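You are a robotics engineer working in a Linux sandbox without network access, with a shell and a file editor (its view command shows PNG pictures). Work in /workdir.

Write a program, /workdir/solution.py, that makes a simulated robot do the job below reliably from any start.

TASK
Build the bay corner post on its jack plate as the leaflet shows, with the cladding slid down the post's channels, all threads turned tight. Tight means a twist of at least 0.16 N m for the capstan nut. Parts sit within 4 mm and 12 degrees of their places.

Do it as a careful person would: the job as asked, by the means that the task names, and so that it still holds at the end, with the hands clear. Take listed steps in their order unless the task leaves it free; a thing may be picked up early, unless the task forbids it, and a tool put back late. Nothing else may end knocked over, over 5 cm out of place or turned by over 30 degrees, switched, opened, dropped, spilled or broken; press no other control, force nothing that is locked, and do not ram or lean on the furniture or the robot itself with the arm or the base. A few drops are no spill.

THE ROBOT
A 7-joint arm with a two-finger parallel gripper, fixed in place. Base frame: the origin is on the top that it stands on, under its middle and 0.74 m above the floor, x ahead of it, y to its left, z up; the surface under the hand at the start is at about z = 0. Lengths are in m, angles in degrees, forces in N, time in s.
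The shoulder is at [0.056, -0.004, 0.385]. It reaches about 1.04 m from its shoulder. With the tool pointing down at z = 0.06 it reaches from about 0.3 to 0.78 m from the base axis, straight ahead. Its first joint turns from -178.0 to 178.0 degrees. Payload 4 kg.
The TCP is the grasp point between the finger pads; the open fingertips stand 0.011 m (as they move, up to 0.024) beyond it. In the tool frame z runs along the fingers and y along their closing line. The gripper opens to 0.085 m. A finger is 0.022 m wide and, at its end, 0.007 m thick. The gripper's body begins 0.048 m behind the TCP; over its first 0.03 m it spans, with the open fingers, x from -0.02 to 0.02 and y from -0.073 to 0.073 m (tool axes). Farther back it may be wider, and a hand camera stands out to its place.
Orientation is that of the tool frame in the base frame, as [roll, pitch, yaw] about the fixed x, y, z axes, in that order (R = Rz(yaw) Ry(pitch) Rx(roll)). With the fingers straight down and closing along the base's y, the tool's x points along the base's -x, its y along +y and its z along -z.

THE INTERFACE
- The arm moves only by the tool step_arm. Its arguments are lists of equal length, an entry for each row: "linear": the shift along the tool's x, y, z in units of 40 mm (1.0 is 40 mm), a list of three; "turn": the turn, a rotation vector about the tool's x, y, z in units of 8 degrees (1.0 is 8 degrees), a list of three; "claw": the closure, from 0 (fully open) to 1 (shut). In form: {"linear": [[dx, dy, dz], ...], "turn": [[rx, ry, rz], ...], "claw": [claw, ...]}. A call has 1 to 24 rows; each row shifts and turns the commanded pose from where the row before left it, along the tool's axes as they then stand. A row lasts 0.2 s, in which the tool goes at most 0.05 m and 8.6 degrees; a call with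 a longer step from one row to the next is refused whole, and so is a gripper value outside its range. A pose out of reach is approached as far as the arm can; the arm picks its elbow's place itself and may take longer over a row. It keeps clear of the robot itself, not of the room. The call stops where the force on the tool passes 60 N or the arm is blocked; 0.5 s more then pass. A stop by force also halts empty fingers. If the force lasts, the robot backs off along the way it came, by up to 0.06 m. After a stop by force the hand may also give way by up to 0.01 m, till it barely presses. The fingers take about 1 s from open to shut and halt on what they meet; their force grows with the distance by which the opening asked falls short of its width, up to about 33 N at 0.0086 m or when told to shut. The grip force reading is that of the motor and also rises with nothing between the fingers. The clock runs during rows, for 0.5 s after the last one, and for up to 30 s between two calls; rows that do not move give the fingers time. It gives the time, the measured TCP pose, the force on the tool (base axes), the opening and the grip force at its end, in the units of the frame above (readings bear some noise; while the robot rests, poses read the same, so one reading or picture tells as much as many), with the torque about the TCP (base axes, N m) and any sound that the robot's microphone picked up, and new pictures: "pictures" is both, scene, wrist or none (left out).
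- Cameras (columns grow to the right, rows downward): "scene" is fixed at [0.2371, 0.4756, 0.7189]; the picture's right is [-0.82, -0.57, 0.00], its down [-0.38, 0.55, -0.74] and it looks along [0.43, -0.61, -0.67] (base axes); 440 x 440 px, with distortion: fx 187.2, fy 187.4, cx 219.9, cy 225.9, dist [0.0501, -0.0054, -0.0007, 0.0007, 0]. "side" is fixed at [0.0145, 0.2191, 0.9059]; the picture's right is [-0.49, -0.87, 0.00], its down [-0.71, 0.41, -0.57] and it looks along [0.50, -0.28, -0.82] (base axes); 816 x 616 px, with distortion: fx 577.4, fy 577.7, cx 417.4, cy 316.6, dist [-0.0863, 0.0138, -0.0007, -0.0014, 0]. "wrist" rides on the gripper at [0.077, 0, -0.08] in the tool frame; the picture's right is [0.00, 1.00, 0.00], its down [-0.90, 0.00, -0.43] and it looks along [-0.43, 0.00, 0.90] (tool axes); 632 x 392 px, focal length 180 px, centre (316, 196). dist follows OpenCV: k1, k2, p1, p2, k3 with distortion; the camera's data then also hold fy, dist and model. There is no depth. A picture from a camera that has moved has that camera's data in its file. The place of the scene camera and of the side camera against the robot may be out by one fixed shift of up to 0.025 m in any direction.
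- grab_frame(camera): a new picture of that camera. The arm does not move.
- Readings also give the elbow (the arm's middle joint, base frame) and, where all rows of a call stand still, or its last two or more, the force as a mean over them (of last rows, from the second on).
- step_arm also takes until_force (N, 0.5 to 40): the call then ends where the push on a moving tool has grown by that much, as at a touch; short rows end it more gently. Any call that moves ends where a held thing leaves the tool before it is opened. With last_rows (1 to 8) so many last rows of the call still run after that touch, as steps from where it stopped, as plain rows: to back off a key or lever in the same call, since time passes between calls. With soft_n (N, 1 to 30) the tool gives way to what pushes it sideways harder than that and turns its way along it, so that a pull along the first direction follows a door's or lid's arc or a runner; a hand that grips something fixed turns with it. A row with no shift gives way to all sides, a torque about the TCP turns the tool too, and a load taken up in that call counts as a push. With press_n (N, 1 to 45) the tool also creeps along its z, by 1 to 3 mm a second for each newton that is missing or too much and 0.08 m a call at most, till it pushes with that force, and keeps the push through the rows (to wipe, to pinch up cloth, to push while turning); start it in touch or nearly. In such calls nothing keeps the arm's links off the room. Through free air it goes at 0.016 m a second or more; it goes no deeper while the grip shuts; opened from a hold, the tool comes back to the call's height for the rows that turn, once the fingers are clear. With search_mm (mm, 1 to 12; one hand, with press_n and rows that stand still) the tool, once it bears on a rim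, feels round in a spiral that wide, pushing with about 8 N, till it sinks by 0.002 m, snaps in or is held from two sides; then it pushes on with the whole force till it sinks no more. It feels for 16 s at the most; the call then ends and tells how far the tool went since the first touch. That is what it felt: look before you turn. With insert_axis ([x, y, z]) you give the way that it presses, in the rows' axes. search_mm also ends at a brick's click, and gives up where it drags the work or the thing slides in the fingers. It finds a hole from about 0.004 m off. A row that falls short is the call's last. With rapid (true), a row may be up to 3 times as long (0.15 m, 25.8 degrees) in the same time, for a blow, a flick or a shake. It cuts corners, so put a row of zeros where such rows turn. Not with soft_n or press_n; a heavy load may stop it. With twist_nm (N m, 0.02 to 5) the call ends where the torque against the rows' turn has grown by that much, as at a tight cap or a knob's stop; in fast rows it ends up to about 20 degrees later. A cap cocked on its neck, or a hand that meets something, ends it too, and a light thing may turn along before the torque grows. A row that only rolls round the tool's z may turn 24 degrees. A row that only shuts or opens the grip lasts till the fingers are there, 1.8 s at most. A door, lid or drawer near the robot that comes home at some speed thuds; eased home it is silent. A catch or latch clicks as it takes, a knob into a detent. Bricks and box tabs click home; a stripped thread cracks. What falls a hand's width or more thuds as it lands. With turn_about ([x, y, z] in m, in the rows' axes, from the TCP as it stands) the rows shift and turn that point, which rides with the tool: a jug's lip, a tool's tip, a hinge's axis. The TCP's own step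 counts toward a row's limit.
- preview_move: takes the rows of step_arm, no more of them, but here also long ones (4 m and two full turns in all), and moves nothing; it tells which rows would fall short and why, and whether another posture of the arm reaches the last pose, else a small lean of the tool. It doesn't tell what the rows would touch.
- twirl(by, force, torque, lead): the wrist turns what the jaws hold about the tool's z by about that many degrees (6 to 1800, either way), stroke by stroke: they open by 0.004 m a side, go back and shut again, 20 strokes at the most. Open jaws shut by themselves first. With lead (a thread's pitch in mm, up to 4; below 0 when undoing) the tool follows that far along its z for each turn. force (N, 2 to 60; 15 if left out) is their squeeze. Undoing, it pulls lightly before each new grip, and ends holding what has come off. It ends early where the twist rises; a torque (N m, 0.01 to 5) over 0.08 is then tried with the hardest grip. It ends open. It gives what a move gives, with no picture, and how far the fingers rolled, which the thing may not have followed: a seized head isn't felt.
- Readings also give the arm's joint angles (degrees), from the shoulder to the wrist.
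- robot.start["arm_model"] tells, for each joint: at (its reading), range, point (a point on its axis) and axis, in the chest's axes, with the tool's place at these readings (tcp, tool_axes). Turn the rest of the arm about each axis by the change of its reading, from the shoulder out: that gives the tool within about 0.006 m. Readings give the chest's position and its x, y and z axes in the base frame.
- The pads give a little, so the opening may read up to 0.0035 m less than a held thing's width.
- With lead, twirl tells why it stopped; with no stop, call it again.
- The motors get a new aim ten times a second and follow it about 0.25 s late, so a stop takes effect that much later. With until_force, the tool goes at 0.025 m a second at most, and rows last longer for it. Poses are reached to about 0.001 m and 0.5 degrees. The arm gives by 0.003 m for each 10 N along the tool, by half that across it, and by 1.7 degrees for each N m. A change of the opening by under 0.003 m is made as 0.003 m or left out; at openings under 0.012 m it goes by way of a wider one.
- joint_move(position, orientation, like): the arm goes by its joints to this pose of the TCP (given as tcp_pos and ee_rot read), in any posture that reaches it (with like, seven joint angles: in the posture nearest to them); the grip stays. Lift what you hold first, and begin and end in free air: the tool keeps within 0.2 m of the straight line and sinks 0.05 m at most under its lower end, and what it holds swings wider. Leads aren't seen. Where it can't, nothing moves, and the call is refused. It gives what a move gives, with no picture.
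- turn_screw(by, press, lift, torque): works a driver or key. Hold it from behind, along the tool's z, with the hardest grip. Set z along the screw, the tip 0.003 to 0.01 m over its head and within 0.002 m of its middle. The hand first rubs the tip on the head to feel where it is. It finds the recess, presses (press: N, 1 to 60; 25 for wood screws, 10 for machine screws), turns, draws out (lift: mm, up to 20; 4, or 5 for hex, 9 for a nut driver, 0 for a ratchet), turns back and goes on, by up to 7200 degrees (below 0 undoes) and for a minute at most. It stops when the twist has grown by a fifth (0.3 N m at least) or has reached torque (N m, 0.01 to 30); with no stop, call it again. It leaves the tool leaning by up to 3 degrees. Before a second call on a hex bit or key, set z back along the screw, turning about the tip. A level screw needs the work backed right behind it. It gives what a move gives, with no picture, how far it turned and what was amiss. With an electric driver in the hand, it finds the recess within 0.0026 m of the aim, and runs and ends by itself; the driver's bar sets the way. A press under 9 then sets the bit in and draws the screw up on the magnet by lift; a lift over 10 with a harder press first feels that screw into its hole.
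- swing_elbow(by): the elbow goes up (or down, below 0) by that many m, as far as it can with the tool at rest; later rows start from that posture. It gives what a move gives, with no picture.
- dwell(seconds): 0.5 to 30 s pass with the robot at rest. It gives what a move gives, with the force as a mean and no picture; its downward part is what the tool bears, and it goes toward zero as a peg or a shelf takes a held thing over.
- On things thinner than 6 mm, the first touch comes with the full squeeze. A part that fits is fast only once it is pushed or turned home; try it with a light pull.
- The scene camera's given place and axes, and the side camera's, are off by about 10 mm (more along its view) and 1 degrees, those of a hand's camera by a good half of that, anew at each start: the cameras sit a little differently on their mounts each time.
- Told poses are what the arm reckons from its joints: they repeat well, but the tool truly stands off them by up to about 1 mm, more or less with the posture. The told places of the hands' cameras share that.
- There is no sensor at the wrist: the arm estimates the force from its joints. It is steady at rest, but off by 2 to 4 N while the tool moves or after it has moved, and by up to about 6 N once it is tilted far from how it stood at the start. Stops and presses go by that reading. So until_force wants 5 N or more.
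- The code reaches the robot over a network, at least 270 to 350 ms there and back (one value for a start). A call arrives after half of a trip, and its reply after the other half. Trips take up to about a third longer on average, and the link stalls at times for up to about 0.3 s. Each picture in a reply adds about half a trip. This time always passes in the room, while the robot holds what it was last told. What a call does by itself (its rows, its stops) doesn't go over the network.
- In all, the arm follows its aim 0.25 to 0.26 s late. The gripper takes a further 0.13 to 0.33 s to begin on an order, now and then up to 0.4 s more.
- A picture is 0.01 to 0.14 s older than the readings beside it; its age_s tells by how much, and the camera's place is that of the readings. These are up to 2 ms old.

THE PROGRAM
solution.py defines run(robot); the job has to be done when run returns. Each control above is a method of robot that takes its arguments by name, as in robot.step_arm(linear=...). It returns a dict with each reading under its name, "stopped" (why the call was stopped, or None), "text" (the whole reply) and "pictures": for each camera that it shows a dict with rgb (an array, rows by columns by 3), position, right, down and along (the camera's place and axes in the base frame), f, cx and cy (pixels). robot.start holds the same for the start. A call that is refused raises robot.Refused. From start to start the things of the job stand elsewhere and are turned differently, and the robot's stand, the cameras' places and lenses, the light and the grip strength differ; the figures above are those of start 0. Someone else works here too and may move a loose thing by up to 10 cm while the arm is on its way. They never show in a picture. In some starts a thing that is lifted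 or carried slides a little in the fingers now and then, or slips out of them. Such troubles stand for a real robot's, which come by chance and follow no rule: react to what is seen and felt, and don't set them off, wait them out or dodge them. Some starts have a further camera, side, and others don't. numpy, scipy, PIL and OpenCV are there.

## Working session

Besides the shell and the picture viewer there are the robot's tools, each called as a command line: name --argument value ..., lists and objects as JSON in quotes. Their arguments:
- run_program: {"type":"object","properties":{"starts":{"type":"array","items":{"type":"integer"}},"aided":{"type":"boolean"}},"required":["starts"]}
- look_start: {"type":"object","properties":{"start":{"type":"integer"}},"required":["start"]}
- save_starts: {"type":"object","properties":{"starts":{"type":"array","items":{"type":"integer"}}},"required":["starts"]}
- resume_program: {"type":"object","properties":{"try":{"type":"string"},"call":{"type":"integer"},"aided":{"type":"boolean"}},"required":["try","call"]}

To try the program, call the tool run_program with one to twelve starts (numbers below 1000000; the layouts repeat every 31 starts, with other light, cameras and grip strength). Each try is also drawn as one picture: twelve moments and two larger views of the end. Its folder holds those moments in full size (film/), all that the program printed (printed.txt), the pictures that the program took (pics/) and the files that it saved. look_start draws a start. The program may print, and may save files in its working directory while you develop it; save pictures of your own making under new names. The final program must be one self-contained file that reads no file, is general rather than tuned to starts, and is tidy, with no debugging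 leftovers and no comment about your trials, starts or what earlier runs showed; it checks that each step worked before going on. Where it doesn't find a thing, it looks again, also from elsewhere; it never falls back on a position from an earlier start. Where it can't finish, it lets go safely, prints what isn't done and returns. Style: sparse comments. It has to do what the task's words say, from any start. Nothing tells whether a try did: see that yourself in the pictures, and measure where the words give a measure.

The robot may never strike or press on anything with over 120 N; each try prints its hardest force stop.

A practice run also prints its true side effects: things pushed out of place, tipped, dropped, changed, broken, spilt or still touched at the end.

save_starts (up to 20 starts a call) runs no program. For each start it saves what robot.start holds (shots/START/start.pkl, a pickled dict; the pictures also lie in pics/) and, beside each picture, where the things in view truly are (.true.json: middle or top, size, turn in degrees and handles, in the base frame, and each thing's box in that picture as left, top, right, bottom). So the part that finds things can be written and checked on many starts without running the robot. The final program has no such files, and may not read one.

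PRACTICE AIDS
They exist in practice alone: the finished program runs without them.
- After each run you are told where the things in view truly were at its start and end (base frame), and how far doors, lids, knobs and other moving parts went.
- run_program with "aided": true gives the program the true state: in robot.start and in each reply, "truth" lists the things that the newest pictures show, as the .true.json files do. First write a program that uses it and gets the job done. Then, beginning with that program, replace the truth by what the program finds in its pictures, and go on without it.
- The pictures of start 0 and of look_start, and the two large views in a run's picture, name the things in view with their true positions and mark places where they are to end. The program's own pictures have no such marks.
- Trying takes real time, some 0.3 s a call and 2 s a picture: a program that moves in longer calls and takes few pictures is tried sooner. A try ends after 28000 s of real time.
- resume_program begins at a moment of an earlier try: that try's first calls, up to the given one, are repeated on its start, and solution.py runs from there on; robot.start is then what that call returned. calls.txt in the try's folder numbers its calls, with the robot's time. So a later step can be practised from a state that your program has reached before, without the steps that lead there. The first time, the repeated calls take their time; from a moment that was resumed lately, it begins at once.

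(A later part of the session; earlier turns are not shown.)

```bash
cd /workdir; cat src/f_mover* src/g_survey*
```

```text
# ---------------------------------------------------------------- moving among things

class Mover:
    OVERHEAD = 0.14

    def __init__(self, robot):
        self.robot, self.arm, self.eye = robot, Arm(robot), Eye()
        self.kin = self.arm.kin
        self.fixed, self.loose, self.built = [Thing("stand", frame())], [], []
        self.bench, self.overhead = None, 0.34
        self.held, self.grip, self.width, self.came_from = None, None, 0.0, None
        self.tool_offsets = []

    def others(self, *skip):
        return [t for t in self.fixed + self.loose + self.built if t is not self.held and t not in skip]

    def bodies(self, T, gap=None):
        hand = hand_shape(round((self.arm.gap if gap is None else gap) / MM))
        return [(hand, T)] + ([(self.held.shape, T @ self.grip)] if self.held else [])

    def lowest(self, T):
        return min(apply(pose, shape.corners)[:, 2].min() for shape, pose in self.bodies(T))

    def room(self, T, gap=None, skip=(), q=None):
        """How far the hand, its load and the forearm stay from everything else."""
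        things, bodies = self.others(*skip), self.bodies(T, gap)
        room = min(t.distance(*body) for t in things for body in bodies)
        if q is not None:
            elbow, wrist = self.kin.forward(q)[1][[3, 5]]
            limb = np.r_[np.linspace(elbow, wrist, 8), np.linspace(wrist, apply(T, [0, 0, -0.22]), 3)]
            room = min([room, limb[:, 2].min() - 0.075, self.from_walls(limb) - 0.075]
                       + [t.shape.distance(apply(inv(t.pose), limb)).min() - 0.075 for t in things[1:]])
        return min(room, self.from_walls(apply(T, bodies[0][0].corners)))

    def from_walls(self, points):
        if self.bench is None:
            return np.inf
        x, y, _ = apply(inv(self.bench), points).T
        return min(x.min() + 0.63, 0.44 - y.max())

    def ladder(self, T, height):
        """Poses from T upwards till the lowest point has this height, or as far as the arm reaches by drawing in."""
        rise = max(0.0, height - self.lowest(T))
        out = T[:3, 3] - self.kin.HAND * T[:3, 2] - self.kin.shoulder
        inward = polar(0.01 if norm(out) < 0.45 else -0.01, bearing(out))
        poses, steps = [T], 0
        for h in np.linspace(0, rise, 1 + int(np.ceil(rise / 0.02 - 0.05)))[1:]:
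            while self.kin.solve(shifted(T, UP * h + inward * steps)) is None:
                steps += 1
                if steps > 150 * h:
                    return poses
            poses.append(shifted(T, UP * h + inward * steps))
        return poses

    def sweep(self, q0, q1):
        return np.linspace(q0, q1, 2 + int(np.max(np.abs(q1 - q0) * [3, 3, 2, 3, 1, 1.5, 0.6]) / 12))

    def lead_out(self, T, height, aside):
        """The ladder from T, and in a tight spot also a level step into the open."""
        def room(P):
            q = self.kin.solve(P)
            return -1.0 if q is None else self.room(P, q=q)

        poses = self.ladder(T, height)
        if aside and room(poses[-1]) < 0.03:
            poses.append(max([poses[-1]] + [shifted(poses[-1], polar(aside, a)) for a in range(0, 360, 30)], key=room))
        return poses

    def route(self, T):
        """The way up, the joint angles to swing through, and the way down to T."""
        arm, heights = self.arm, self.overhead + np.arange(0.005, 0.3, 0.03)
        for arch, aside, height in itertools.product((0, 20, 40), (0, 0.05), heights):
            up, down = self.lead_out(arm.aim, height, aside), self.lead_out(T, height, aside)
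            start = arm.joints if apart(up[0], up[-1])[0] < 0.03 else self.kin.solve(up[-1])
            end = self.kin.solve(down[-1])
            if end is None:
                break
            stops = [q - [0, np.clip(q[1], 0, arch), 0, arch / 2, 0, 0, 0] for q in (start, end) if arch] + [end]
            floor = min(self.overhead, self.lowest(up[-1]), self.lowest(down[-1])) - 0.01
            path = ((self.kin.forward(q)[0], q) for leg in zip([start] + stops, stops) for q in self.sweep(*leg)[1:])
            if all(self.lowest(P) > floor and self.room(P, q=q) > 0.015 for P, q in path):
                return up, stops, down[::-1]
        raise Trouble("there is no free way for the arm")

    def travel(self, T):
        """Goes to T over everything that stands on the bench."""
        arm = self.arm
        up, stops, down = self.route(T)
        self.go(*up[1:])
        hops = [arm.joints]
        for stop in stops:
            hops += list(np.linspace(hops[-1], stop, 2 + int(np.max(np.abs(stop - hops[-1])[:4]) / 65))[1:])
        for before, q in zip(hops, hops[1:]):
            P = down[0] if q is hops[-1] else self.kin.forward(q)[0]
            try:
                arm.swing(P, q)
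            except self.robot.Refused:
                self.go(*[self.kin.forward(k)[0] for k in self.sweep(before, q)[1:-1]], P)
            self.check_move()
        if apart(arm.pose, down[0])[0] > 0.01:
            raise Trouble("the arm did not get there")
        self.go(*down[1:])

    def go(self, *poses, step=0.03):
        if poses:
            self.arm.follow([P for A, B in zip((self.arm.aim,) + poses, poses) for P in between(A, B, step)])
            self.check_move()

    def check_move(self, touch=False):
        arm, part = self.arm, self.held
        if part:
            part.pose = arm.pose @ self.grip
            if "left the tool" in (arm.stopped or "") or arm.gap < self.width - 0.006:
                self.held = None
                raise Lost(part, "slipped out of the fingers")
        if arm.stopped and not touch:
            raise Trouble("the arm was stopped: " + arm.stopped)

    def lower(self, T, force, step=0.006):
        """Goes straight to T unless it touches something on the way; False if it did."""
        self.arm.line(T, step, until_force=force)
        self.check_move(touch=True)
        return not self.arm.stopped

    def rise(self):
        self.go(*self.ladder(self.arm.aim, self.overhead + 0.005)[1:])

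    def picture(self):
        view = View(self.robot.grab_frame(camera="wrist")["pictures"]["wrist"], self.arm.gap)
        self.tool_offsets.append((inv(view.tool) @ self.arm.pose)[:3, 3])
        return view

    def tool_in(self, view):
        """The tool's pose as the arm reckons it; the view's own is off by the camera's seat on the hand."""
        return view.tool @ frame(np.median(self.tool_offsets, axis=0))

    def look_at(self, point, heading, distance, aside=0.0, leans=(12, 0, 24, -12, 36, -24, 48, -36, 60)):
        """A list with one view of the point, clear of the fingers; empty if the arm can't get one."""
        ray = rot([0, aside, 0]) @ [0, -0.2, 1]
        for lean, turn in itertools.product(leans, (0, 20, -20)):
            T = hand_pose([0, 0, 0], heading + turn, lean)
            T = shifted(T, point - apply(T @ NOMINAL_MOUNT, ray / norm(ray) * distance))
            T = raised(T, max(0.0, self.overhead + 0.005 - self.lowest(T)))
            q = self.kin.solve(T)
            if q is not None and abs(q[2]) < 15 and self.room(T, q=q) > 0.04:
                try:
                    self.route(T)
                except Trouble:
                    continue
                self.travel(T)
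                return [self.picture()]
        return []


# ---------------------------------------------------------------- surveying the bench

class Surveyor(Mover):
    SURE, LIKELY, FAINT = 0.5, 0.38, 0.22
    # Until the camera is calibrated, things may seem this much higher or lower than they are.
    DEPTHS = (-0.024, -0.012, 0, 0.012, 0.024)

    def survey(self, parts):
        self.arm.open_to(0.085)
        self.rise()
        views = self.find_plate()
        self.find_leaflet(views)
        self.overhead = self.OVERHEAD
        views += self.calibrate()
        self.find_leaflet(views)
        self.seek_all(sorted(parts, key=lambda p: list(COLOURS).index(p.kind)), views)
        # Lying rib up, an adaptor has the edges of one leg of the cover; only its lighter colour tells them apart.
        cover = next(part for part in parts if part.kind == "cover")
        others = self.others(cover)
        shade = tint(self.eye, cover, best_views(self.eye, cover, views, others), others)[2]
        for part in parts:
            if part.kind == "adaptor":
                part.dimmest_lying = shade + 0.55

    def find_plate(self):
        for azimuth in (15, -35, 60, -80):
            centre = polar(0.44, azimuth)
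            views = (self.look_at(centre, azimuth - 90, 0.52) + self.look_at(centre, azimuth, 0.52)
                     + self.look_at(polar(0.74, azimuth), azimuth, 0.58, leans=(40, 50)))
            charts = (Chart(self.eye, [v], frame(centre + UP * h), 0.42, 0.46) for v in views for h in self.DEPTHS[::2])
            found = ranked(next(chart.propose("plate", *rests("plate"), 1)) for chart in charts)
            if found and found[0][0] > 0.35:
                self.plate = Thing("plate", raised(found[0][1], -found[0][1][2, 3]))
                self.fixed.append(self.plate)
                return views
        raise Trouble("the jack plate was not found")

    def find_leaflet(self, views):
        """The leaflet stands behind the plate, and so tells which way round the post is built."""
        shape, centre = SHAPES["leaflet"], self.plate.pose[:3, 3]
        for turn in (90, -90, 180, None):
            found = []
            for side in range(0, 360, 90):
                bench = spun(self.plate.pose, side)
                chart = Chart(self.eye, views, bench @ frame([0, 0.33, 0]), 0.42, 0.2, 0.005)
                pose = next(chart.propose("leaflet", *rests("leaflet"), 1, yaws=range(-20, 21, 2)))[1]
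                poses = [raised(pose, h) for h in self.DEPTHS]
                fits = ranked(self.eye.search(shape, poses, [view], 0.048, 0.004)[::-1] for view in views)
                found.append((np.mean([score for score, _ in fits[:(len(fits) + 1) // 2]]), bench, fits[0][1]))
            best, second = ranked(found)[:2]
            if best[0] > max(0.55, second[0] + 0.1):
                self.bench = self.plate.pose = best[1]
                pose = raised(best[2], -best[2][2, 3])
                pose = self.eye.fit(shape, pose, views, [8, 8, 0.5, 0.1, 0.1, 2], reaches=(5, 3, 2, 1.5))[0]
                self.fixed[2:] = [Thing("leaflet", pose)]
                return
            if turn is not None:
                views += self.look_at(centre, bearing(centre) + turn, 0.55)
        raise Trouble("the leaflet was not found")

    def calibrate(self):
        centre, views = self.plate.pose[:3, 3], []
        for shift in (0, 30, -30):
            for turn, aside in ((-140, 25), (-70, -25), (0, 0), (70, 25), (140, -25)):
                views += self.look_at(centre, bearing(centre) + turn + shift, 0.26, aside)
            if self.eye.calibrate(self.plate, views, 0.06) and self.eye.calibrate(self.plate, views, 0.006):
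                return views
        raise Trouble("the camera could not be calibrated")

    def scan(self, y, across=0):
        views = []
        for x in np.linspace(-0.38, 0.38, 5):
            point = apply(self.bench, [x, y, 0])
            heading = bearing(self.bench[:3, 0]) + across
            views += self.look_at(point, bearing(point) + wrap(heading - bearing(point), 180), 0.42)
        return views

    def look_round(self, point, distance):
        point = point * [1, 1, 0] + UP * 0.03
        return [view for turn, aside in ((-60, 20), (0, 0), (60, -20), (120, 20))
                for view in self.look_at(point, bearing(point) + turn, distance, aside)]

    def plausible(self, part, found):
        """Of these finds, best first, those that do not reach into the walls or anything else."""
        return ranked((merit, pose) for merit, pose in found if self.from_walls(apply(pose, part.shape.corners)) > 0
                      and all(t.distance(part.shape, pose) > -0.007 for t in self.others()))

    def candidates(self, part, chart, lifts, count):
        others = self.others()
        found = [judge(self.eye, part, pose, chart.views, others) for rest in rests(part.kind, lifts)
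                 for _, pose in chart.propose(part.kind, rest, count, others)]
        if lifts == HIGH and part.kind in PROFILES:
            found += [judge(self.eye, part, pose, chart.views, others, ASKEW)
                      for pose in slants(part.kind, chart, others, 2 * count)]
        return ranked(found)

    def inspect(self, part, guess):
        """The best match for a part near this guess, however it lies, from close views."""
        point = apply(guess, part.shape.middle)
        views, others, found = self.look_round(point, 0.24), self.others(), []
        if views:
            chart = Chart(self.eye, views, frame(point * [1, 1, 0]), 0.11, 0.11)
            found = self.candidates(part, chart, LOW, 2)
            if found[0][0] < 0.7 or not self.plausible(part, found[:1]):
                guesses = [P for _, pose in found[:3] for P in leanings(self.eye, part.shape, pose, views, others)]
                guesses += [pose for _, pose in found[:3] + self.candidates(part, chart, HIGH, 1)[:3]]
                found += [judge(self.eye, part, P, views, others, ASKEW) for P in guesses]
        merit, pose = (self.plausible(part, found) + [(0.0, guess)])[0]
        return merit * (1 if len(views) > 1 else 0.75), pose

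    def seek(self, part, chart, lifts):
        """Looks for a part on the chart, and makes sure of doubtful finds from close by."""
        best, tried = (self.LIKELY, None), []
        for merit, pose in self.candidates(part, chart, lifts, 2 if lifts else 6):
            point = apply(pose, part.shape.middle)
            if merit < self.FAINT or len(tried) == 2 or best[0] > self.SURE + 0.1 * bool(lifts):
                break
            if all(norm(point - p) > 0.05 for p in tried):
                tried.append(point)
                best = ranked([best, self.inspect(part, pose) if lifts or merit < self.SURE else (merit, pose)])[0]
        if best[1] is not None:
            part.pose = same_way_up(part, best[1])
            self.loose.append(part)
        return best[1] is not None

    def seek_all(self, parts, views, lifts=()):
        for y, across, lifts in ((0.02, 0, lifts), (0.14, 90, lifts), (-0.2, 0, LOW), (0.05, 90, HIGH)):
            views += self.scan(y, across)
            chart = Chart(self.eye, views, self.bench @ frame([0, -0.02, 0]), 0.64, 0.42)
            parts = [part for part in parts if not self.seek(part, chart, lifts)]
            if not parts:
                return
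        raise Trouble("not found: " + ", ".join(part.kind for part in parts))

    def confirm(self, part, views, span=0.006):
        """Updates a part's place from the views; False if they show that it isn't there."""
        others, turns = self.others(part), (0, -4, 4) if PERIOD[part.kind] else (0,)
        views = best_views(self.eye, part, views, others)
        if sum(map(len, self.eye.sights(part.shape, part.pose, views, others))) < 30:
            return True
        poses = [swung(part.pose, part.middle, UP * turn) for turn in turns]
        pose = self.eye.search(part.shape, poses, views, span, 0.001, others)[0]
        merit, pose = judge(self.eye, part, pose, views, others, leeway=0.2)
        if merit > 0.3:
            part.pose = pose
        return merit > 0.3

    def in_plain_sight(self, part, view):
        camera = self.eye.camera(view)
        points = apply(part.pose, part.shape.core)
        clear = sample(view.clear(self.eye.mount), view.pixels(apply(inv(camera), points))[None])[0] > 0.9
        for other in self.others(part) + [self.held] * bool(self.held):
            clear &= ~other.hides(points, camera[:3, 3])
        return clear.mean() > 0.95 and norm(camera[:3, 3] - part.middle) < 0.36

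    def strays(self, views, *skip):
        """The loose parts that these views should show, but don't."""
        seen = [(p, [v for v in views if self.in_plain_sight(p, v)]) for p in self.loose if p not in (self.held, *skip)]
        return [part for part, showing in seen if showing and not self.confirm(part, showing)]

    def refind(self, part, views):
        """Finds a part that was moved or has fallen, and any others that went with it."""
        self.loose.remove(part)
        strays, missing = self.strays(views), []
        self.loose = [p for p in self.loose if p not in strays]
        for lost in sorted([part] + strays, key=lambda p: p.kind != "adaptor"):
            near = views if lost is part else self.look_round(lost.middle, 0.33)
            chart = Chart(self.eye, near, frame(lost.middle * [1, 1, 0]), 0.27, 0.27)
            if not (near and (self.seek(lost, chart, LOW) or self.seek(lost, chart, HIGH))):
                missing.append(lost)
        if missing:
            self.seek_all(missing, views, LOW)
```

```bash
cd /workdir; cat src/h_planner*
```

```text
# ---------------------------------------------------------------- choosing grasps

# The pose is the tool's in the part's frame; the last stretch of the way in, slide, runs along the fingers.
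Grasp = namedtuple("Grasp", "pose width lean seats slide", defaults=(0, False, 0.0))

# In mm: the height of the grasp, how far up the pads it lies, and the lowest place for the fingertips.
GRIP_HEIGHTS = {"nut": (9, 6, 3), "washer": (4.5, 3, 1.5), "foot": (15, 8, 7), "head": (32, 7, 25),
                "post": (95, 16, 0), "cover": (97, 14, 0), "adaptor": (97, 14, 0)}
# x, y, heading, width, and how far the pads may reach past (x, y) along the heading.
PINCHES = {"nut": [(0, 0, h, 44, 99) for h in range(0, 180, 15)],
           "washer": [(0, 0, h, 36, 99) for h in range(0, 180, 15)],
           "head": [(0, 0, h, 33.6, 99) for h in range(0, 180, 15)],
           "foot": [(0, 0, 0, 33, 99), (0, 0, 90, 33, 99), (0, 0, 45, 46.7, 99), (0, 0, 135, 46.7, 99)],
           "post": [(0, 0, 0, 54, 99), (0, 0, 90, 54, 99), (0, 0, 45, 56.5, 99), (0, 0, 135, 56.5, 99)],
           "cover": [(27.5, 5.25, 180, 64.5, 13.5), (5.25, 27.5, 270, 64.5, 13.5),
                     (32.5, -20, 90, 10, 9.5), (-20, 32.5, 0, 10, 9.5)],
           "adaptor": [(37, 0, 180, 54, 8), (35.25, 20, 270, 15.5, 9.5), (35.25, -20, 90, 15.5, 9.5)]}
# In mm: the height at which a part meets what it goes onto, and that at which it comes to rest.
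SEAT_HEIGHTS = {"nut": (59, 26), "washer": (59, 32), "foot": (59, 40), "post": (70, 45), "cover": (155, 45),
                "adaptor": (155, 45), "head": (155, 137)}
FLANGES = {"foot": 2.5, "head": 20.5}


def pad_outline(width):
    reach = finger_reach(width)
    return np.array([[x, 0, reach - d] for d in np.arange(0, 0.04, 0.002) for x in (-0.011, 0.011)])


def pinch_pose(kind, pinch, lean, deeper):
    """The tool's pose in a part's frame."""
    x, y, heading, width, bound = pinch
    height, depth, floor = GRIP_HEIGHTS[kind]
    spot, outline = np.array([x, y, height - deeper]) * MM, pad_outline(width * MM)
    corner = -0.009 * np.clip(lean / 45, -1, 1) if floor else 0
    T = hand_pose([0, 0, 0], heading, lean)
    T = shifted(T, spot - apply(T, [corner, 0, outline[0, 2] - depth * MM]))
    T = raised(T, max(0, floor * MM - apply(T, outline)[:, 2].min()))
    pad = apply(T, outline)
    past = (pad[pad[:, 2] < 0.112] - spot) @ polar(1, heading)
    return T if lean < -30 else shifted(T, -polar(max(0, past.max() - bound * MM), heading))


@lru_cache(None)
def grasps(kind):
    """All grasps of a part; those marked with seats will also do for putting it in place."""
    part, tall, found = Thing(kind, frame()), kind in PROFILES, []
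    leans = range(-70, 71, 10) if tall else range(-50, 51, 10)
    for pinch, lean, deeper, turn in itertools.product(PINCHES[kind], leans, (0, 22), (0, 180)):
        T, width = spun(pinch_pose(kind, pinch, lean, deeper), turn), pinch[3]
        if deeper and not (tall and abs(lean) >= 30):
            continue
        if min(part.distance(hand_shape(round(width) + gap), T) for gap in (3, 16)) > 0.0005:
            by_corners = kind in ("foot", "post") and pinch[2] % 90 != 0
            seats = (abs(lean) <= (0 if kind == "nut" else 30) and not deeper and width > 20
                     and not (turn and PERIOD[kind] == 360) and not by_corners)
            found.append(Grasp(T, width * MM, abs(lean) - deeper / 2 + 25 * by_corners, seats))
    return found + (end_grasps() if kind == "cover" else []) + (flange_grasps(kind) if kind in FLANGES else [])


def end_grasps():
    """For the cover with its ridge up: the pads' corners take a leg's wall at the open end."""
    found = []
    for (spot, heading), lean, turn in itertools.product((([32.5, 18, 102.5], 270), ([18, 32.5, 102.5], 180)),
                                                         (45, 52), (0, 180)):
        T = hand_pose([0, 0, 0], heading, lean)
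        T = shifted(T, np.multiply(spot, MM) - apply(T, [-0.011, 0, finger_reach(0.01)]))
        found.append(Grasp(spun(T, turn), 0.01, 120, False, 0.03))
    return found


def flange_grasps(kind):
    """For a part that lies upside down: across its flange, from the underside."""
    found = []
    for heading, turn in itertools.product(range(0, 360, 90), (0, 180)):
        T = hand_pose([0, 0, 0], heading, 125)
        T = shifted(T, UP * FLANGES[kind] * MM - apply(T, [0, 0, finger_reach(0.08) - 0.006]))
        found.append(Grasp(spun(T, turn), 0.08))
    return found


def bite(shape, grasp):
    """The area in square mm over which the worse of the two pads bears on a part."""
    x, d = np.mgrid[-10:11:2, 1:38:2].reshape(2, -1) * MM
    pads = [np.c_[x, np.full_like(x, side * (grasp.width / 2 - MM)), finger_reach(grasp.width) - d] for side in (1, -1)]
    return 4 * min(np.sum(shape.distance(apply(grasp.pose, pad)) < 0.0005) for pad in pads)


class Planner(Surveyor):
    def __init__(self, robot):
        super().__init__(robot)
        self.missed = []

    def base(self, part):
        kind = {"nut": "plate", "washer": "plate", "foot": "plate", "post": "foot"}.get(part.kind, "post")
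        return next(t for t in self.fixed + self.built if t.kind == kind)

    def seat(self, part, turn):
        """Where a part comes to rest, at this turn against the bench."""
        base, yaw = self.base(part).pose, bearing(self.bench[:3, 0])
        yaw += wrap(bearing(base[:3, 0]) - yaw, 90) + turn
        return frame([*base[:2, 3], SEAT_HEIGHTS[part.kind][1] * MM], rot_z(yaw))

    def turns(self, part):
        if part.kind == "adaptor":
            taken = [bearing((inv(self.bench) @ t.pose)[:3, 0]) for t in self.built if t.kind == "adaptor"]
            return [turn for turn in (0, 90) if all(abs(turn - other) > 45 for other in taken)]
        return [180] if part.kind == "cover" else range(0, 360, PERIOD[part.kind] or 30)

    def strain(self, T):
        """How awkward a pose is for the arm; infinite out of reach."""
        q = self.kin.solve(T)
        return np.inf if q is None else abs(q[6]) / 180 + abs(q[2]) / 20 + max(0, 35 - q[3], q[3] - 130) / 10

    def way_in(self, T, gap, close, skip=(), slide=0.0):
        """The least room on the way down to T; negative if the hand would brush one of the close things."""
        poses = [T] * bool(slide) + self.ladder(backed(T, slide), self.overhead + 0.005)
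        hand = hand_shape(round(gap / MM))
        if self.lowest(poses[-1]) < self.overhead or any(t.distance(hand, P) < 0 for t in close for P in poses):
            return -1.0
        return min(self.room(raised(P, 0.003), gap, [*close, *skip], None if i else self.kin.solve(P))
                   for i, P in enumerate(poses))

    def reaches(self, part, seating):
        """The grasps that the arm can reach, easiest first: cost, the part's pose and the grasp."""
        found = []
        for pose, grasp in itertools.product(either_end(part.kind, part.pose), grasps(part.kind)):
            T = pose @ grasp.pose
            if T[2, 2] > -0.3 or abs(T[2, 1]) > (0.8 if grasp.slide else 0.45) or (seating and not grasp.seats):
                continue
            hands = [hand_shape(round(grasp.width / MM) + play) for play in (0, 16)]
            lack = max(0, 0.0015 - min(apply(T, hand.corners)[:, 2].min() for hand in hands))
            upward = UP - T[2, 1] * T[:3, 1]
            T = shifted(T, upward / upward[2] * lack)
            grasp = grasp._replace(pose=inv(pose) @ T)
            misses = sum(np.all(np.less(apart(T, before), (0.02, 25))) for before in self.missed)
            cost = (grasp.lean + 180 - tilt(T)) / 16 + self.strain(T) + 3 * misses + 8 * (pose is not part.pose)
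            if np.isfinite(cost) and bite(part.shape, grasp) > (150 if lack > 0.003 else 30):
                found.append((cost, pose, grasp))
        return sorted(found, key=lambda option: option[0])

    def best_pick(self, part, seating, play, onward):
        """The cheapest free grasp for which onward(grasp) gives a cost and a goal."""
        on_stack = norm((part.pose - self.plate.pose)[:2, 3]) < 0.01 and tilt(part.pose) < 20
        best, close = (np.inf, None), [part] + self.built * bool(on_stack)
        for cost, pose, grasp in self.reaches(part, seating):
            if cost > best[0]:
                break
            room = self.way_in(pose @ grasp.pose, grasp.width + play, close, slide=grasp.slide)
            if room > play / 4:
                extra, goal = onward(grasp)
                cost += extra + max(0, 0.015 - room) * 200
                if cost < best[0]:
                    best = (cost, (pose, grasp, play, goal))
        return best[1]

    def best_seat(self, part, grasp):
        gap, stroke = grasp.width + 0.01, np.subtract(*SEAT_HEIGHTS[part.kind]) * MM + 0.03
        seats = {turn: self.seat(part, turn) @ grasp.pose for turn in self.turns(part)}
        for cost, turn in sorted((max(self.strain(T), self.strain(raised(T, stroke))), t) for t, T in seats.items()):
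            if np.isfinite(cost) and self.way_in(seats[turn], gap, self.built, [part, self.plate]) > 0.005:
                return cost, turn
        return np.inf, None

    def free_spots(self, part):
        """Places on the bench within easy reach and with room around them, best first."""
        spots = np.array([polar(r, a, 0.003) for r in (0.38, 0.45, 0.52, 0.59) for a in range(-70, 71, 7)])
        x, y, _ = apply(inv(self.bench), spots).T
        room = np.min([t.shape.distance(apply(inv(t.pose), spots)) for t in self.others(part)], axis=0)
        worth = np.minimum(room, 0.12) - 0.03 * norm(spots - part.middle) - 0.1 * np.abs(norm(spots) - 0.48)
        good = (room > 0.06) & (np.abs(x) < 0.5) & (y > -0.26) & (y < 0.12) & (np.hypot(x, y) > 0.17)
        return [spots[i] * [1, 1, 0] for i in np.argsort(-worth) if good[i]][:4]

    def best_stand(self, part, grasp):
        """Where to stand a part so that it can be taken again; held from below, it is set on edge to fall upright."""
        again = [g for g in grasps(part.kind) if g.seats and g.lean == 0][:4]
        tip = polar(max(0, 108 - tilt(grasp.pose)), bearing(grasp.pose[:3, 2]) + 90)
        for spot in self.free_spots(part):
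            places = [frame(spot, rot_z(yaw)) for yaw in range(0, 360, 20)]
            poses = [P @ resting(part.shape, rot(tip)) for P in places]
            costs = [self.strain(P @ grasp.pose) + min(self.strain(place @ g.pose) for g in again)
                     for P, place in zip(poses, places)]
            for i in np.argsort(costs)[:6]:
                T, stood = poses[i] @ grasp.pose, Thing(part.kind, poses[i])
                if (np.isfinite(costs[i]) and self.way_in(T, grasp.width + 0.008, [stood], [part]) > 0.016
                        and apply(T, hand_shape(round(grasp.width / MM) + 16).corners)[:, 2].min() > 0.0005):
                    return costs[i], poses[i]
        return np.inf, None

    def plan_seating(self, part):
        return self.best_pick(part, True, 0.016, lambda grasp: self.best_seat(part, grasp))

    def plan_shifting(self, part):
        return (self.best_pick(part, False, 0.016, lambda grasp: self.best_stand(part, grasp))
                or self.best_pick(part, False, 0.008, lambda grasp: self.best_stand(part, grasp)))

    def pushers(self, part):
        """Free poses with the fingertips just beside a part: cost, pose, opening and the way to push."""
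        lying, top = abs(part.pose[2, 2]) < 0.7, part.corners[:, 2].max()
        for side, lean, turn in itertools.product(range(0, 360, 30), (0, 25, -25, 45, 60), (0, 180)):
            heading = bearing(part.pose[:3, 2 if lying else 0]) + side
            gap = 0.05 if lying and side % 180 else 0.016
            hand, T = hand_shape(round(gap / MM)), spun(hand_pose(part.middle, heading, lean), turn)
            T = raised(T, np.clip((top - 0.025) * (lean > 30), 0.003, 0.03) - apply(T, hand.corners)[:, 2].min())
            meets = part.distance(hand, T) < 0
            while part.distance(hand, T) < 0.006:
                T = shifted(T, polar(0.002, heading))
            if meets and np.isfinite(self.strain(T)) and self.way_in(T, gap, [part]) > 0.004:
                yield (abs(lean) + 3 * abs(wrap(side, 90))) / 2000, T, gap, polar(-1, heading)

    def pushes(self, part):
        """Free strokes: how good the part's new place is, and the pose, the opening and the stroke."""
        def room(by):
            return min(t.distance(part.shape, shifted(part.pose, by)) for t in self.others(part))

        least = min(room(UP * 0.001), 0.012) - 0.003
        for cost, T, gap, way in self.pushers(part):
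            for step in range(1, 10):
                stroke = way * 0.02 * step
                q, place = self.kin.solve(shifted(T, stroke)), part.middle + stroke
                x, y, _ = apply(inv(self.bench), place)
                if q is None or room(stroke) < least or self.room(shifted(T, stroke), gap, [part], q) < 0.004:
                    break
                if step % 3 == 0 and abs(x) < 0.5 and y > -0.26:
                    worth = min(room(stroke), 0.1) - 0.5 * abs(norm(place[:2]) - 0.53) - 0.1 * norm(stroke)
                    yield worth - cost, (T, gap, stroke)

    def plan_pushing(self, part):
        """A push after which the part can be gripped, or failing that the one to the best place."""
        pose, plans, tried = part.pose, [plan for _, plan in ranked(self.pushes(part))], []
        for plan in plans:
            if len(tried) < 20 and all(norm(plan[2] - stroke) > 0.03 for stroke in tried):
                tried.append(plan[2])
                part.pose = shifted(pose, plan[2])
                works = self.plan_shifting(part)
                part.pose = pose
                if works:
                    return plan
        return plans[0] if plans else None

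    def in_the_way(self, part):
        """Loose parts on the plate, or where the hand sweeps as it turns the nut."""
        seat, hand = self.seat(part, 0), hand_shape(70)
        sweep = [(part.shape, seat)]
        if part.kind == "nut":
            sweep += [(hand, raised(spun(seat, a), -0.012) @ pinch_pose("nut", PINCHES["nut"][0], 0, 0))
                      for a in range(0, 360, 15)]
        return [t for t in self.loose if t is not part and min(t.distance(*body) for body in sweep) < 0.005]
```

```bash
cd /workdir; cat src/i_job*; cat dev/t60.py; cat dev/lib.py
```

```text
# ---------------------------------------------------------------- the job

ORDER = ("nut", "washer", "foot", "post", "cover", "adaptor", "adaptor", "head")
TIGHT_NUT = 0.014


class Job(Planner):
    def pick(self, part, pose, grasp, play):
        arm, part.pose = self.arm, pose
        self.missed.append(pose @ grasp.pose)
        arm.open_to(grasp.width + play)
        entry = backed(grasp.pose, grasp.slide)
        self.travel(self.ladder(part.pose @ entry, self.overhead + 0.005)[-1])
        for height in (part.corners[:, 2].max() + 0.012, 0):
            view = self.picture()
            if not self.confirm(part, [view], 0.012):
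                raise Lost(part, "has moved")
            for stray in self.strays([view], part):
                if norm(stray.middle - part.middle) < 0.25:
                    raise Lost(stray, "has moved")
            way = [P for P in self.ladder(part.pose @ entry, self.lowest(arm.aim)) if self.lowest(P) > height]
            self.go(*way[::-1] if height else ())
        for stop in [entry] * bool(grasp.slide) + [grasp.pose]:
            if not self.lower(part.pose @ stop, 10, 0.01):
                raise Lost(part, "is not free to be gripped")
            if not self.confirm(part, [self.picture()]):
                raise Lost(part, "has moved")
            arm.settle(part.pose @ stop)
        arm.open_to(0)
        if abs(arm.gap + 0.001 - grasp.width) > 0.004:
            raise Lost(part, "is not between the fingers")
        self.held, self.grip, self.width = part, inv(arm.pose) @ part.pose, grasp.width
        self.came_from = part.pose
        self.missed.pop()

    def check_grip(self, view):
        """Measures how the held part sits in the fingers, where it may have slid down or swung."""
        part, tool, others = self.held, self.tool_in(view), self.others()
        pads, pose, across = apply(tool, [0, 0, 0.008]), tool @ self.grip, np.cross(UP, tool[:3, 1])

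        def fit(guess):
            found, quality = self.eye.fit(part.shape, guess, [view], [2, 2, 1.5, 1.5, 1.5, 1.5], others, pivot=pads)
            slide = apply(found @ inv(pose), pads) - pads
            unlikely = np.clip(40 * (norm(slide * [1, 1, slide[2] > 0]) - 0.002), 0, 0.2)
            return quality - unlikely - 4 * norm(slide) - 0.004 * apart(found, pose)[1], found

        guesses, slid = [pose], [raised(swung(pose, pads, tool[:3, 1] * a), -0.008) for a in range(-24, 25, 2)]
        for width in (0.25, 1.2):
            found = [self.eye.search(part.shape, [P], [view], 0.013, 0.001, others, (UP, across * width)) for P in slid]
            guesses += [guess for _, guess in ranked(pair[::-1] for pair in found)[:2]]
        merit, pose = ranked(map(fit, guesses))[0]
        if merit > 0.3:
            part.pose, self.grip = pose, inv(tool) @ pose

    def release(self, play):
        self.arm.open_to(self.width + play)
        self.held = None

    def stand(self, part, pose):
        """Stands the held part on the bench."""
        self.travel(self.ladder(pose @ inv(self.grip), self.overhead + 0.005)[-1])
        self.check_grip(self.picture())
        self.go(*self.ladder(raised(pose, 0.02) @ inv(self.grip), self.lowest(self.arm.aim))[::-1])
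        self.check_grip(self.picture())
        self.go(raised(pose, 0.008) @ inv(self.grip))
        self.lower(raised(pose, -0.002) @ inv(self.grip), 6, 0.002)
        part.pose = pose
        self.release(0.016)
        self.rise()
        if tilt(pose) > 10:
            raise Lost(part, "had to be turned over")

    def track(self, base, views, others):
        """Updates the place of what a part goes onto. The stack turns freely on the stud."""
        for turns, least in (((0,), 0.42), (range(-40, 41, 2), 0.58)):
            poses = [spun(base.pose, turn) for turn in turns]
            guess, score = self.eye.search(base.shape, poses, views, 0.002, 0.0005, others)
            pose, quality = self.eye.fit(base.shape, guess, views, [1.5, 1.5, 0.3, 0.05, 0.05, 1.5], others)
            if min(score, quality) > least:
                self.turn_stack(wrap(bearing(pose[:3, 0]) - bearing(base.pose[:3, 0])))
                base.pose = pose
                return

    def turn_stack(self, degrees):
        for thing in self.built:
            thing.pose = spun(thing.pose, degrees)

    def align(self, part, turn, offset):
        """Brings the held part just over its seat, judging both from the same pictures."""
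        base, (mouth, rest) = self.base(part), np.array(SEAT_HEIGHTS[part.kind]) * MM
        for height in (0.012, 0.004):
            view = self.picture()
            self.check_grip(view)
            self.track(base, [view], self.others(base) + [part])
            aim = raised(self.seat(part, turn) @ frame(offset), mouth + height - rest) @ inv(self.grip)
            self.go(aim)
            self.arm.settle(aim, self.grip[:3, 3])

    def insert(self, part, turn):
        """Lowers the held part onto its seat; False if it won't go."""
        arm = self.arm
        mouth, rest = np.array(SEAT_HEIGHTS[part.kind]) * MM
        outward = np.array({"cover": [1, 1, 0], "adaptor": [1, 0, 0]}.get(part.kind, [0, 0, 0]))
        self.travel(raised(self.seat(part, turn), mouth + 0.025 - rest) @ inv(self.grip))
        for x, y in ((0, 0), (0, 0), (0.8, 0), (-0.8, 0), (0, 1), (0, -1)):
            self.align(part, turn, (0.6 * outward + [x, y, 0]) * MM)
            for force in (8, 12, 16, 20):
                self.lower(raised(arm.aim, rest - 0.003 - (arm.aim @ self.grip)[2, 3]), force, 0.005)
                if part.pose[2, 3] < rest + 0.004:
                    return True
                if force > 8 and part.pose[2, 3] > mouth - 0.008:
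                    break
            self.go(raised(arm.aim, mouth + 0.025 - part.pose[2, 3]), step=0.015)
        return False

    def skew(self, part):
        return wrap(bearing((inv(self.bench) @ part.pose)[:3, 0]), 90) if PERIOD[part.kind] else 0.0

    def square_up(self, part):
        """Turns the stack, by the part just set on it, back into line with the plate."""
        skew = self.skew(part)
        if abs(skew) > 4:
            turns = np.linspace(0, skew, 2 + int(abs(skew) / 2))[1:]
            self.go(*[swung(self.arm.aim, part.pose[:3, 3], -UP * turn) for turn in turns])
            self.turn_stack(-skew)

    def screw(self, nut):
        """Runs the nut down the stud till it is tight."""
        arm, top = self.arm, self.arm.pose[2, 3]
        for _ in range(10):
            arm.read(self.robot.twirl(by=720, force=20, torque=0.3, lead=2.0))
            if "torque asked for" in (arm.stopped or ""):
                nut.pose = raised(nut.pose, arm.pose[2, 3] - top)
                return
        raise Trouble("the nut does not come tight")

    def nearest_seat(self, part):
        seat = min((self.seat(part, turn) for turn in self.turns(part)), key=lambda T: apart(T, part.pose)[1])
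        if part.kind == "nut":
            seat[2, 3] = np.clip(part.pose[2, 3], TIGHT_NUT, seat[2, 3])
        return seat

    def sits(self, part):
        """Whether a part is on its seat, though the stack may be turned and the nut loose."""
        seat = self.nearest_seat(part)
        off = (part.pose - seat)[:3, 3]
        return norm(off[:2]) < 0.003 and abs(off[2]) < 0.0035 and tilt(part.pose) < 8 and apart(part.pose, seat)[1] < 45

    def look_back(self, part):
        """Draws back from the part that was just let go, and makes sure that it is on its seat."""
        others = self.others(part)
        self.go(raised(self.arm.aim, 0.04))
        views = [self.picture()]
        self.rise()
        for heading in (90, -90, None):
            poses = [part.pose, self.nearest_seat(part)]
            guess, score = self.eye.search(part.shape, poses, views, 0.003, 0.001, others)
            pose, quality = self.eye.fit(part.shape, guess, views, [2, 2, 2, 0.5, 0.5, 2], others)
            if (score + quality) / 2 > 0.45:
                part.pose = pose
                if self.sits(part):
                    return
            if heading is not None:
                views += self.look_at(part.middle, bearing(part.middle) + heading, 0.2, 20)
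        raise Lost(part, "is not on its seat")

    def push(self, part, T, gap, stroke):
        """Pushes a part along the bench with the fingertips, and finds it again."""
        arm = self.arm
        arm.open_to(gap)
        self.travel(self.ladder(T, self.overhead + 0.005)[-1])
        self.go(*[P for P in self.ladder(T, self.lowest(arm.aim)) if self.lowest(P) > part.corners[:, 2].max()][::-1])
        if self.lower(T, 10, 0.01):
            self.lower(shifted(T, stroke), 15, 0.01)
            part.pose = shifted(part.pose, (arm.pose - T)[:3, 3] * [1, 1, 0])
            self.go(shifted(arm.aim, -0.008 * stroke / norm(stroke)))
        raise Lost(part, "had to be pushed into the open")

    def shift(self, parts):
        """Stands the first of these parts that can be gripped in a better place, or else pushes the first."""
        for part in parts:
            plan = self.plan_shifting(part)
            if plan:
                self.pick(part, *plan[:3])
                return self.stand(part, plan[3])
        plan = self.plan_pushing(parts[0])
        if not plan:
            raise Trouble(f"the {parts[0].kind} cannot be gripped")
        self.push(parts[0], *plan)

    def put_back(self):
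        part = self.held
        pose = self.best_stand(part, Grasp(inv(self.grip), self.width))[1]
        self.stand(part, self.came_from if pose is None else pose)

    def attempt(self, part):
        """Seats the part, or else does what makes that possible. True once it is seated."""
        if part.kind != "nut" and self.sits(part) and abs(self.skew(part)) < 7:
            return True
        blockers = self.in_the_way(part)
        plan = None if blockers else self.plan_seating(part)
        if not plan:
            near = sorted((t for t in self.loose if norm(t.middle - part.middle) < 0.16),
                          key=lambda t: norm(t.middle - part.middle))
            self.shift(blockers or near)
            return False
        self.pick(part, *plan[:3])
        if not (self.sits(part) or self.insert(part, plan[3])):
            self.put_back()
            return False
        self.square_up(part)
        self.release(0.01)
        if part.kind == "nut":
            self.screw(part)
        self.look_back(part)
        return part.pose[2, 3] < TIGHT_NUT + 0.004 if part.kind == "nut" else abs(self.skew(part)) < 7

    def find_on_stack(self, part, views):
        """Looks for a part on its way into its seat; False if it isn't there."""
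        base, others = self.base(part), self.others(part)
        self.track(base, views, self.others(base, part))
        mouth, rest = np.array(SEAT_HEIGHTS[part.kind]) * MM
        heights = np.arange(TIGHT_NUT if part.kind == "nut" else rest, mouth + 0.002, 0.002) - rest
        turns = self.turns(part) if PERIOD[part.kind] == 360 else (0,)
        spins = range(-45, 45, 5) if part.kind == "foot" else (0,)
        poses = [raised(self.seat(part, turn + spin), h) for turn in turns for spin in spins for h in heights]
        guess = self.eye.search(part.shape, poses, views, 0.002, 0.001, others)[0]
        merit, pose = judge(self.eye, part, guess, views, others, UPRIGHT)
        if merit > self.SURE:
            part.pose = pose
        return merit > self.SURE

    def recover(self, lost, part):
        """Draws back and finds the lost thing again, which may be the part at hand or another."""
        arm = self.arm
        arm.open_to(arm.gap + 0.012)
        self.rise()
        arm.open_to(0.085)
        by_stack = lost is part and norm((lost.middle - self.plate.middle)[:2]) < 0.12
        views = self.look_round(lost.middle, 0.28 if by_stack else 0.33)
        if not (by_stack and views and self.find_on_stack(part, views)):
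            self.refind(lost, views)

    def install(self, part):
        for _ in range(20):
            try:
                if self.attempt(part):
                    self.loose.remove(part)
                    self.built.append(part)
                    return
            except Lost as lost:
                print(f"{lost}; looking for it")
                self.recover(lost.part, part)
        raise Trouble(f"the {part.kind} would not go into place")

    def withdraw(self):
        if self.held:
            self.put_back()
        self.arm.open_to(self.arm.gap + 0.01)
        self.go(*self.ladder(self.arm.aim, 0.24)[1:])


def run(robot):
    job, parts = Job(robot), [Thing(kind) for kind in ORDER]
    try:
        job.survey(parts)
        for part in parts:
            job.install(part)
        print("The post is built.")
    except (Trouble, robot.Refused) as trouble:
        print(f"Stopped: {trouble}. Not fitted:", ", ".join(p.kind for p in parts if p not in job.built))
    try:
        job.withdraw()
    except (Trouble, robot.Refused) as trouble:
        print(f"Could not withdraw: {trouble}")
from t56 import *
j,log=load('030_start6_695'); part=[p for p in j.loose if p.kind=='head'][0]; j.loose.remove(part)
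for a,b in ((676,686),(687,695),(709,719),(720,727)):
    V=views_of(log,a,b); F=j.candidates(part,Chart(j.eye,V,frame(part.middle*[1,1,0]),.11,.11),LOW,2)
    print([v.call for v in V],[(round(m,2),round(tilt(P)),round(apply(P,part.shape.corners)[:,2].min()*1000,1)) for m,P in F[:4]])
part.pose=F[0][1]; j.loose.append(part); r=j.plan_shifting(part); print(j.plan_seating(part), r and (r[1].width,np.round((r[0]@r[1].pose)[:3,2],2),tilt(r[3]),np.round((r[3]@r[1].pose)[:3,2:],3),bite(part.shape,r[1])))
print([round(part.distance(hand_shape(g),part.pose@flange_grasps('head')[0].pose)*1000,1) for g in (80,83,85)])
j,log=load('028_start238_176')
for kind in ('head','foot'):
    j,log=load('028_start234_110'); part=[p for p in j.loose if p.kind==kind][0]; j.loose.remove(part)
    V=views_of(log,1,29); F=j.candidates(part,Chart(j.eye,V,frame(part.middle*[1,1,0]),.11,.11),LOW,2)
    print(kind,[(round(m,2),round(tilt(P))) for m,P in F[:4]])
import glob,sys
for f in sorted(glob.glob('/workdir/src/[a-z]_*.py'))+['/workdir/dev/dbg.py']:
    exec(compile(open(f).read(),f,'exec'))
def overlay(eye,things,v,k=4,r=85,gamma=.7,c=None):
    uvs=[]
    for t in things:
        s=Sight(v,eye.camera(v),t.shape,t.pose,[o for o in things if o is not t]); uvs.append(v.pixels(apply(inv(eye.camera(v))@t.pose,s.points)))
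    if c is None: c=(uvs[0].max(0)+uvs[0].min(0))/2 if len(uvs[0]) else np.array([316,196])
    c=np.clip(np.array(c).astype(int),r,[632-r,392-r])
    im=(255*(v.rgb[c[1]-r:c[1]+r,c[0]-r:c[0]+r,::-1]/255)**gamma).astype(np.uint8)
    im=cv2.resize(im,None,fx=k,fy=k,interpolation=cv2.INTER_CUBIC).copy()
    for uv,col in zip(uvs,[(0,255,0),(255,0,255),(255,255,0),(0,128,255)]*5):
        for p in (uv-c+r+.5)*k-.5: cv2.circle(im,tuple(np.round(p).astype(int).tolist()),1,col,-1)
    return im
def tile(ims,n,f='/workdir/dev/v.jpg'):
    ims=list(ims)
    while len(ims)%n: ims.append(ims[0]*0)
    cv2.imwrite(f,np.vstack([np.hstack(ims[i:i+n]) for i in range(0,len(ims),n)]))
def load(name):
    S=pickle.load(open('/workdir/dev/st_%s.pkl'%name,'rb'))
    class R: start=S['start']
    j=Job(R); j.eye.mount=S['mount']; j.bench=S['bench']; j.overhead=.14
    j.fixed,j.built,j.loose=([Thing(*x) for x in S[k]] for k in ('fixed','built','loose')); j.plate=j.fixed[1]
    return j,S['log']
def views_of(log,a,b):
    out=[]; gap=.085
    for i,(k,kw,o) in enumerate(log[:b+1]):
        if isinstance(o,str): continue
        gap=o.get('finger_gap',gap)
        if k=='grab_frame' and i>=a: v=View(o['pictures']['wrist'],gap); v.truth=o.get('truth'); v.call=i; out.append(v)
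    return out
```

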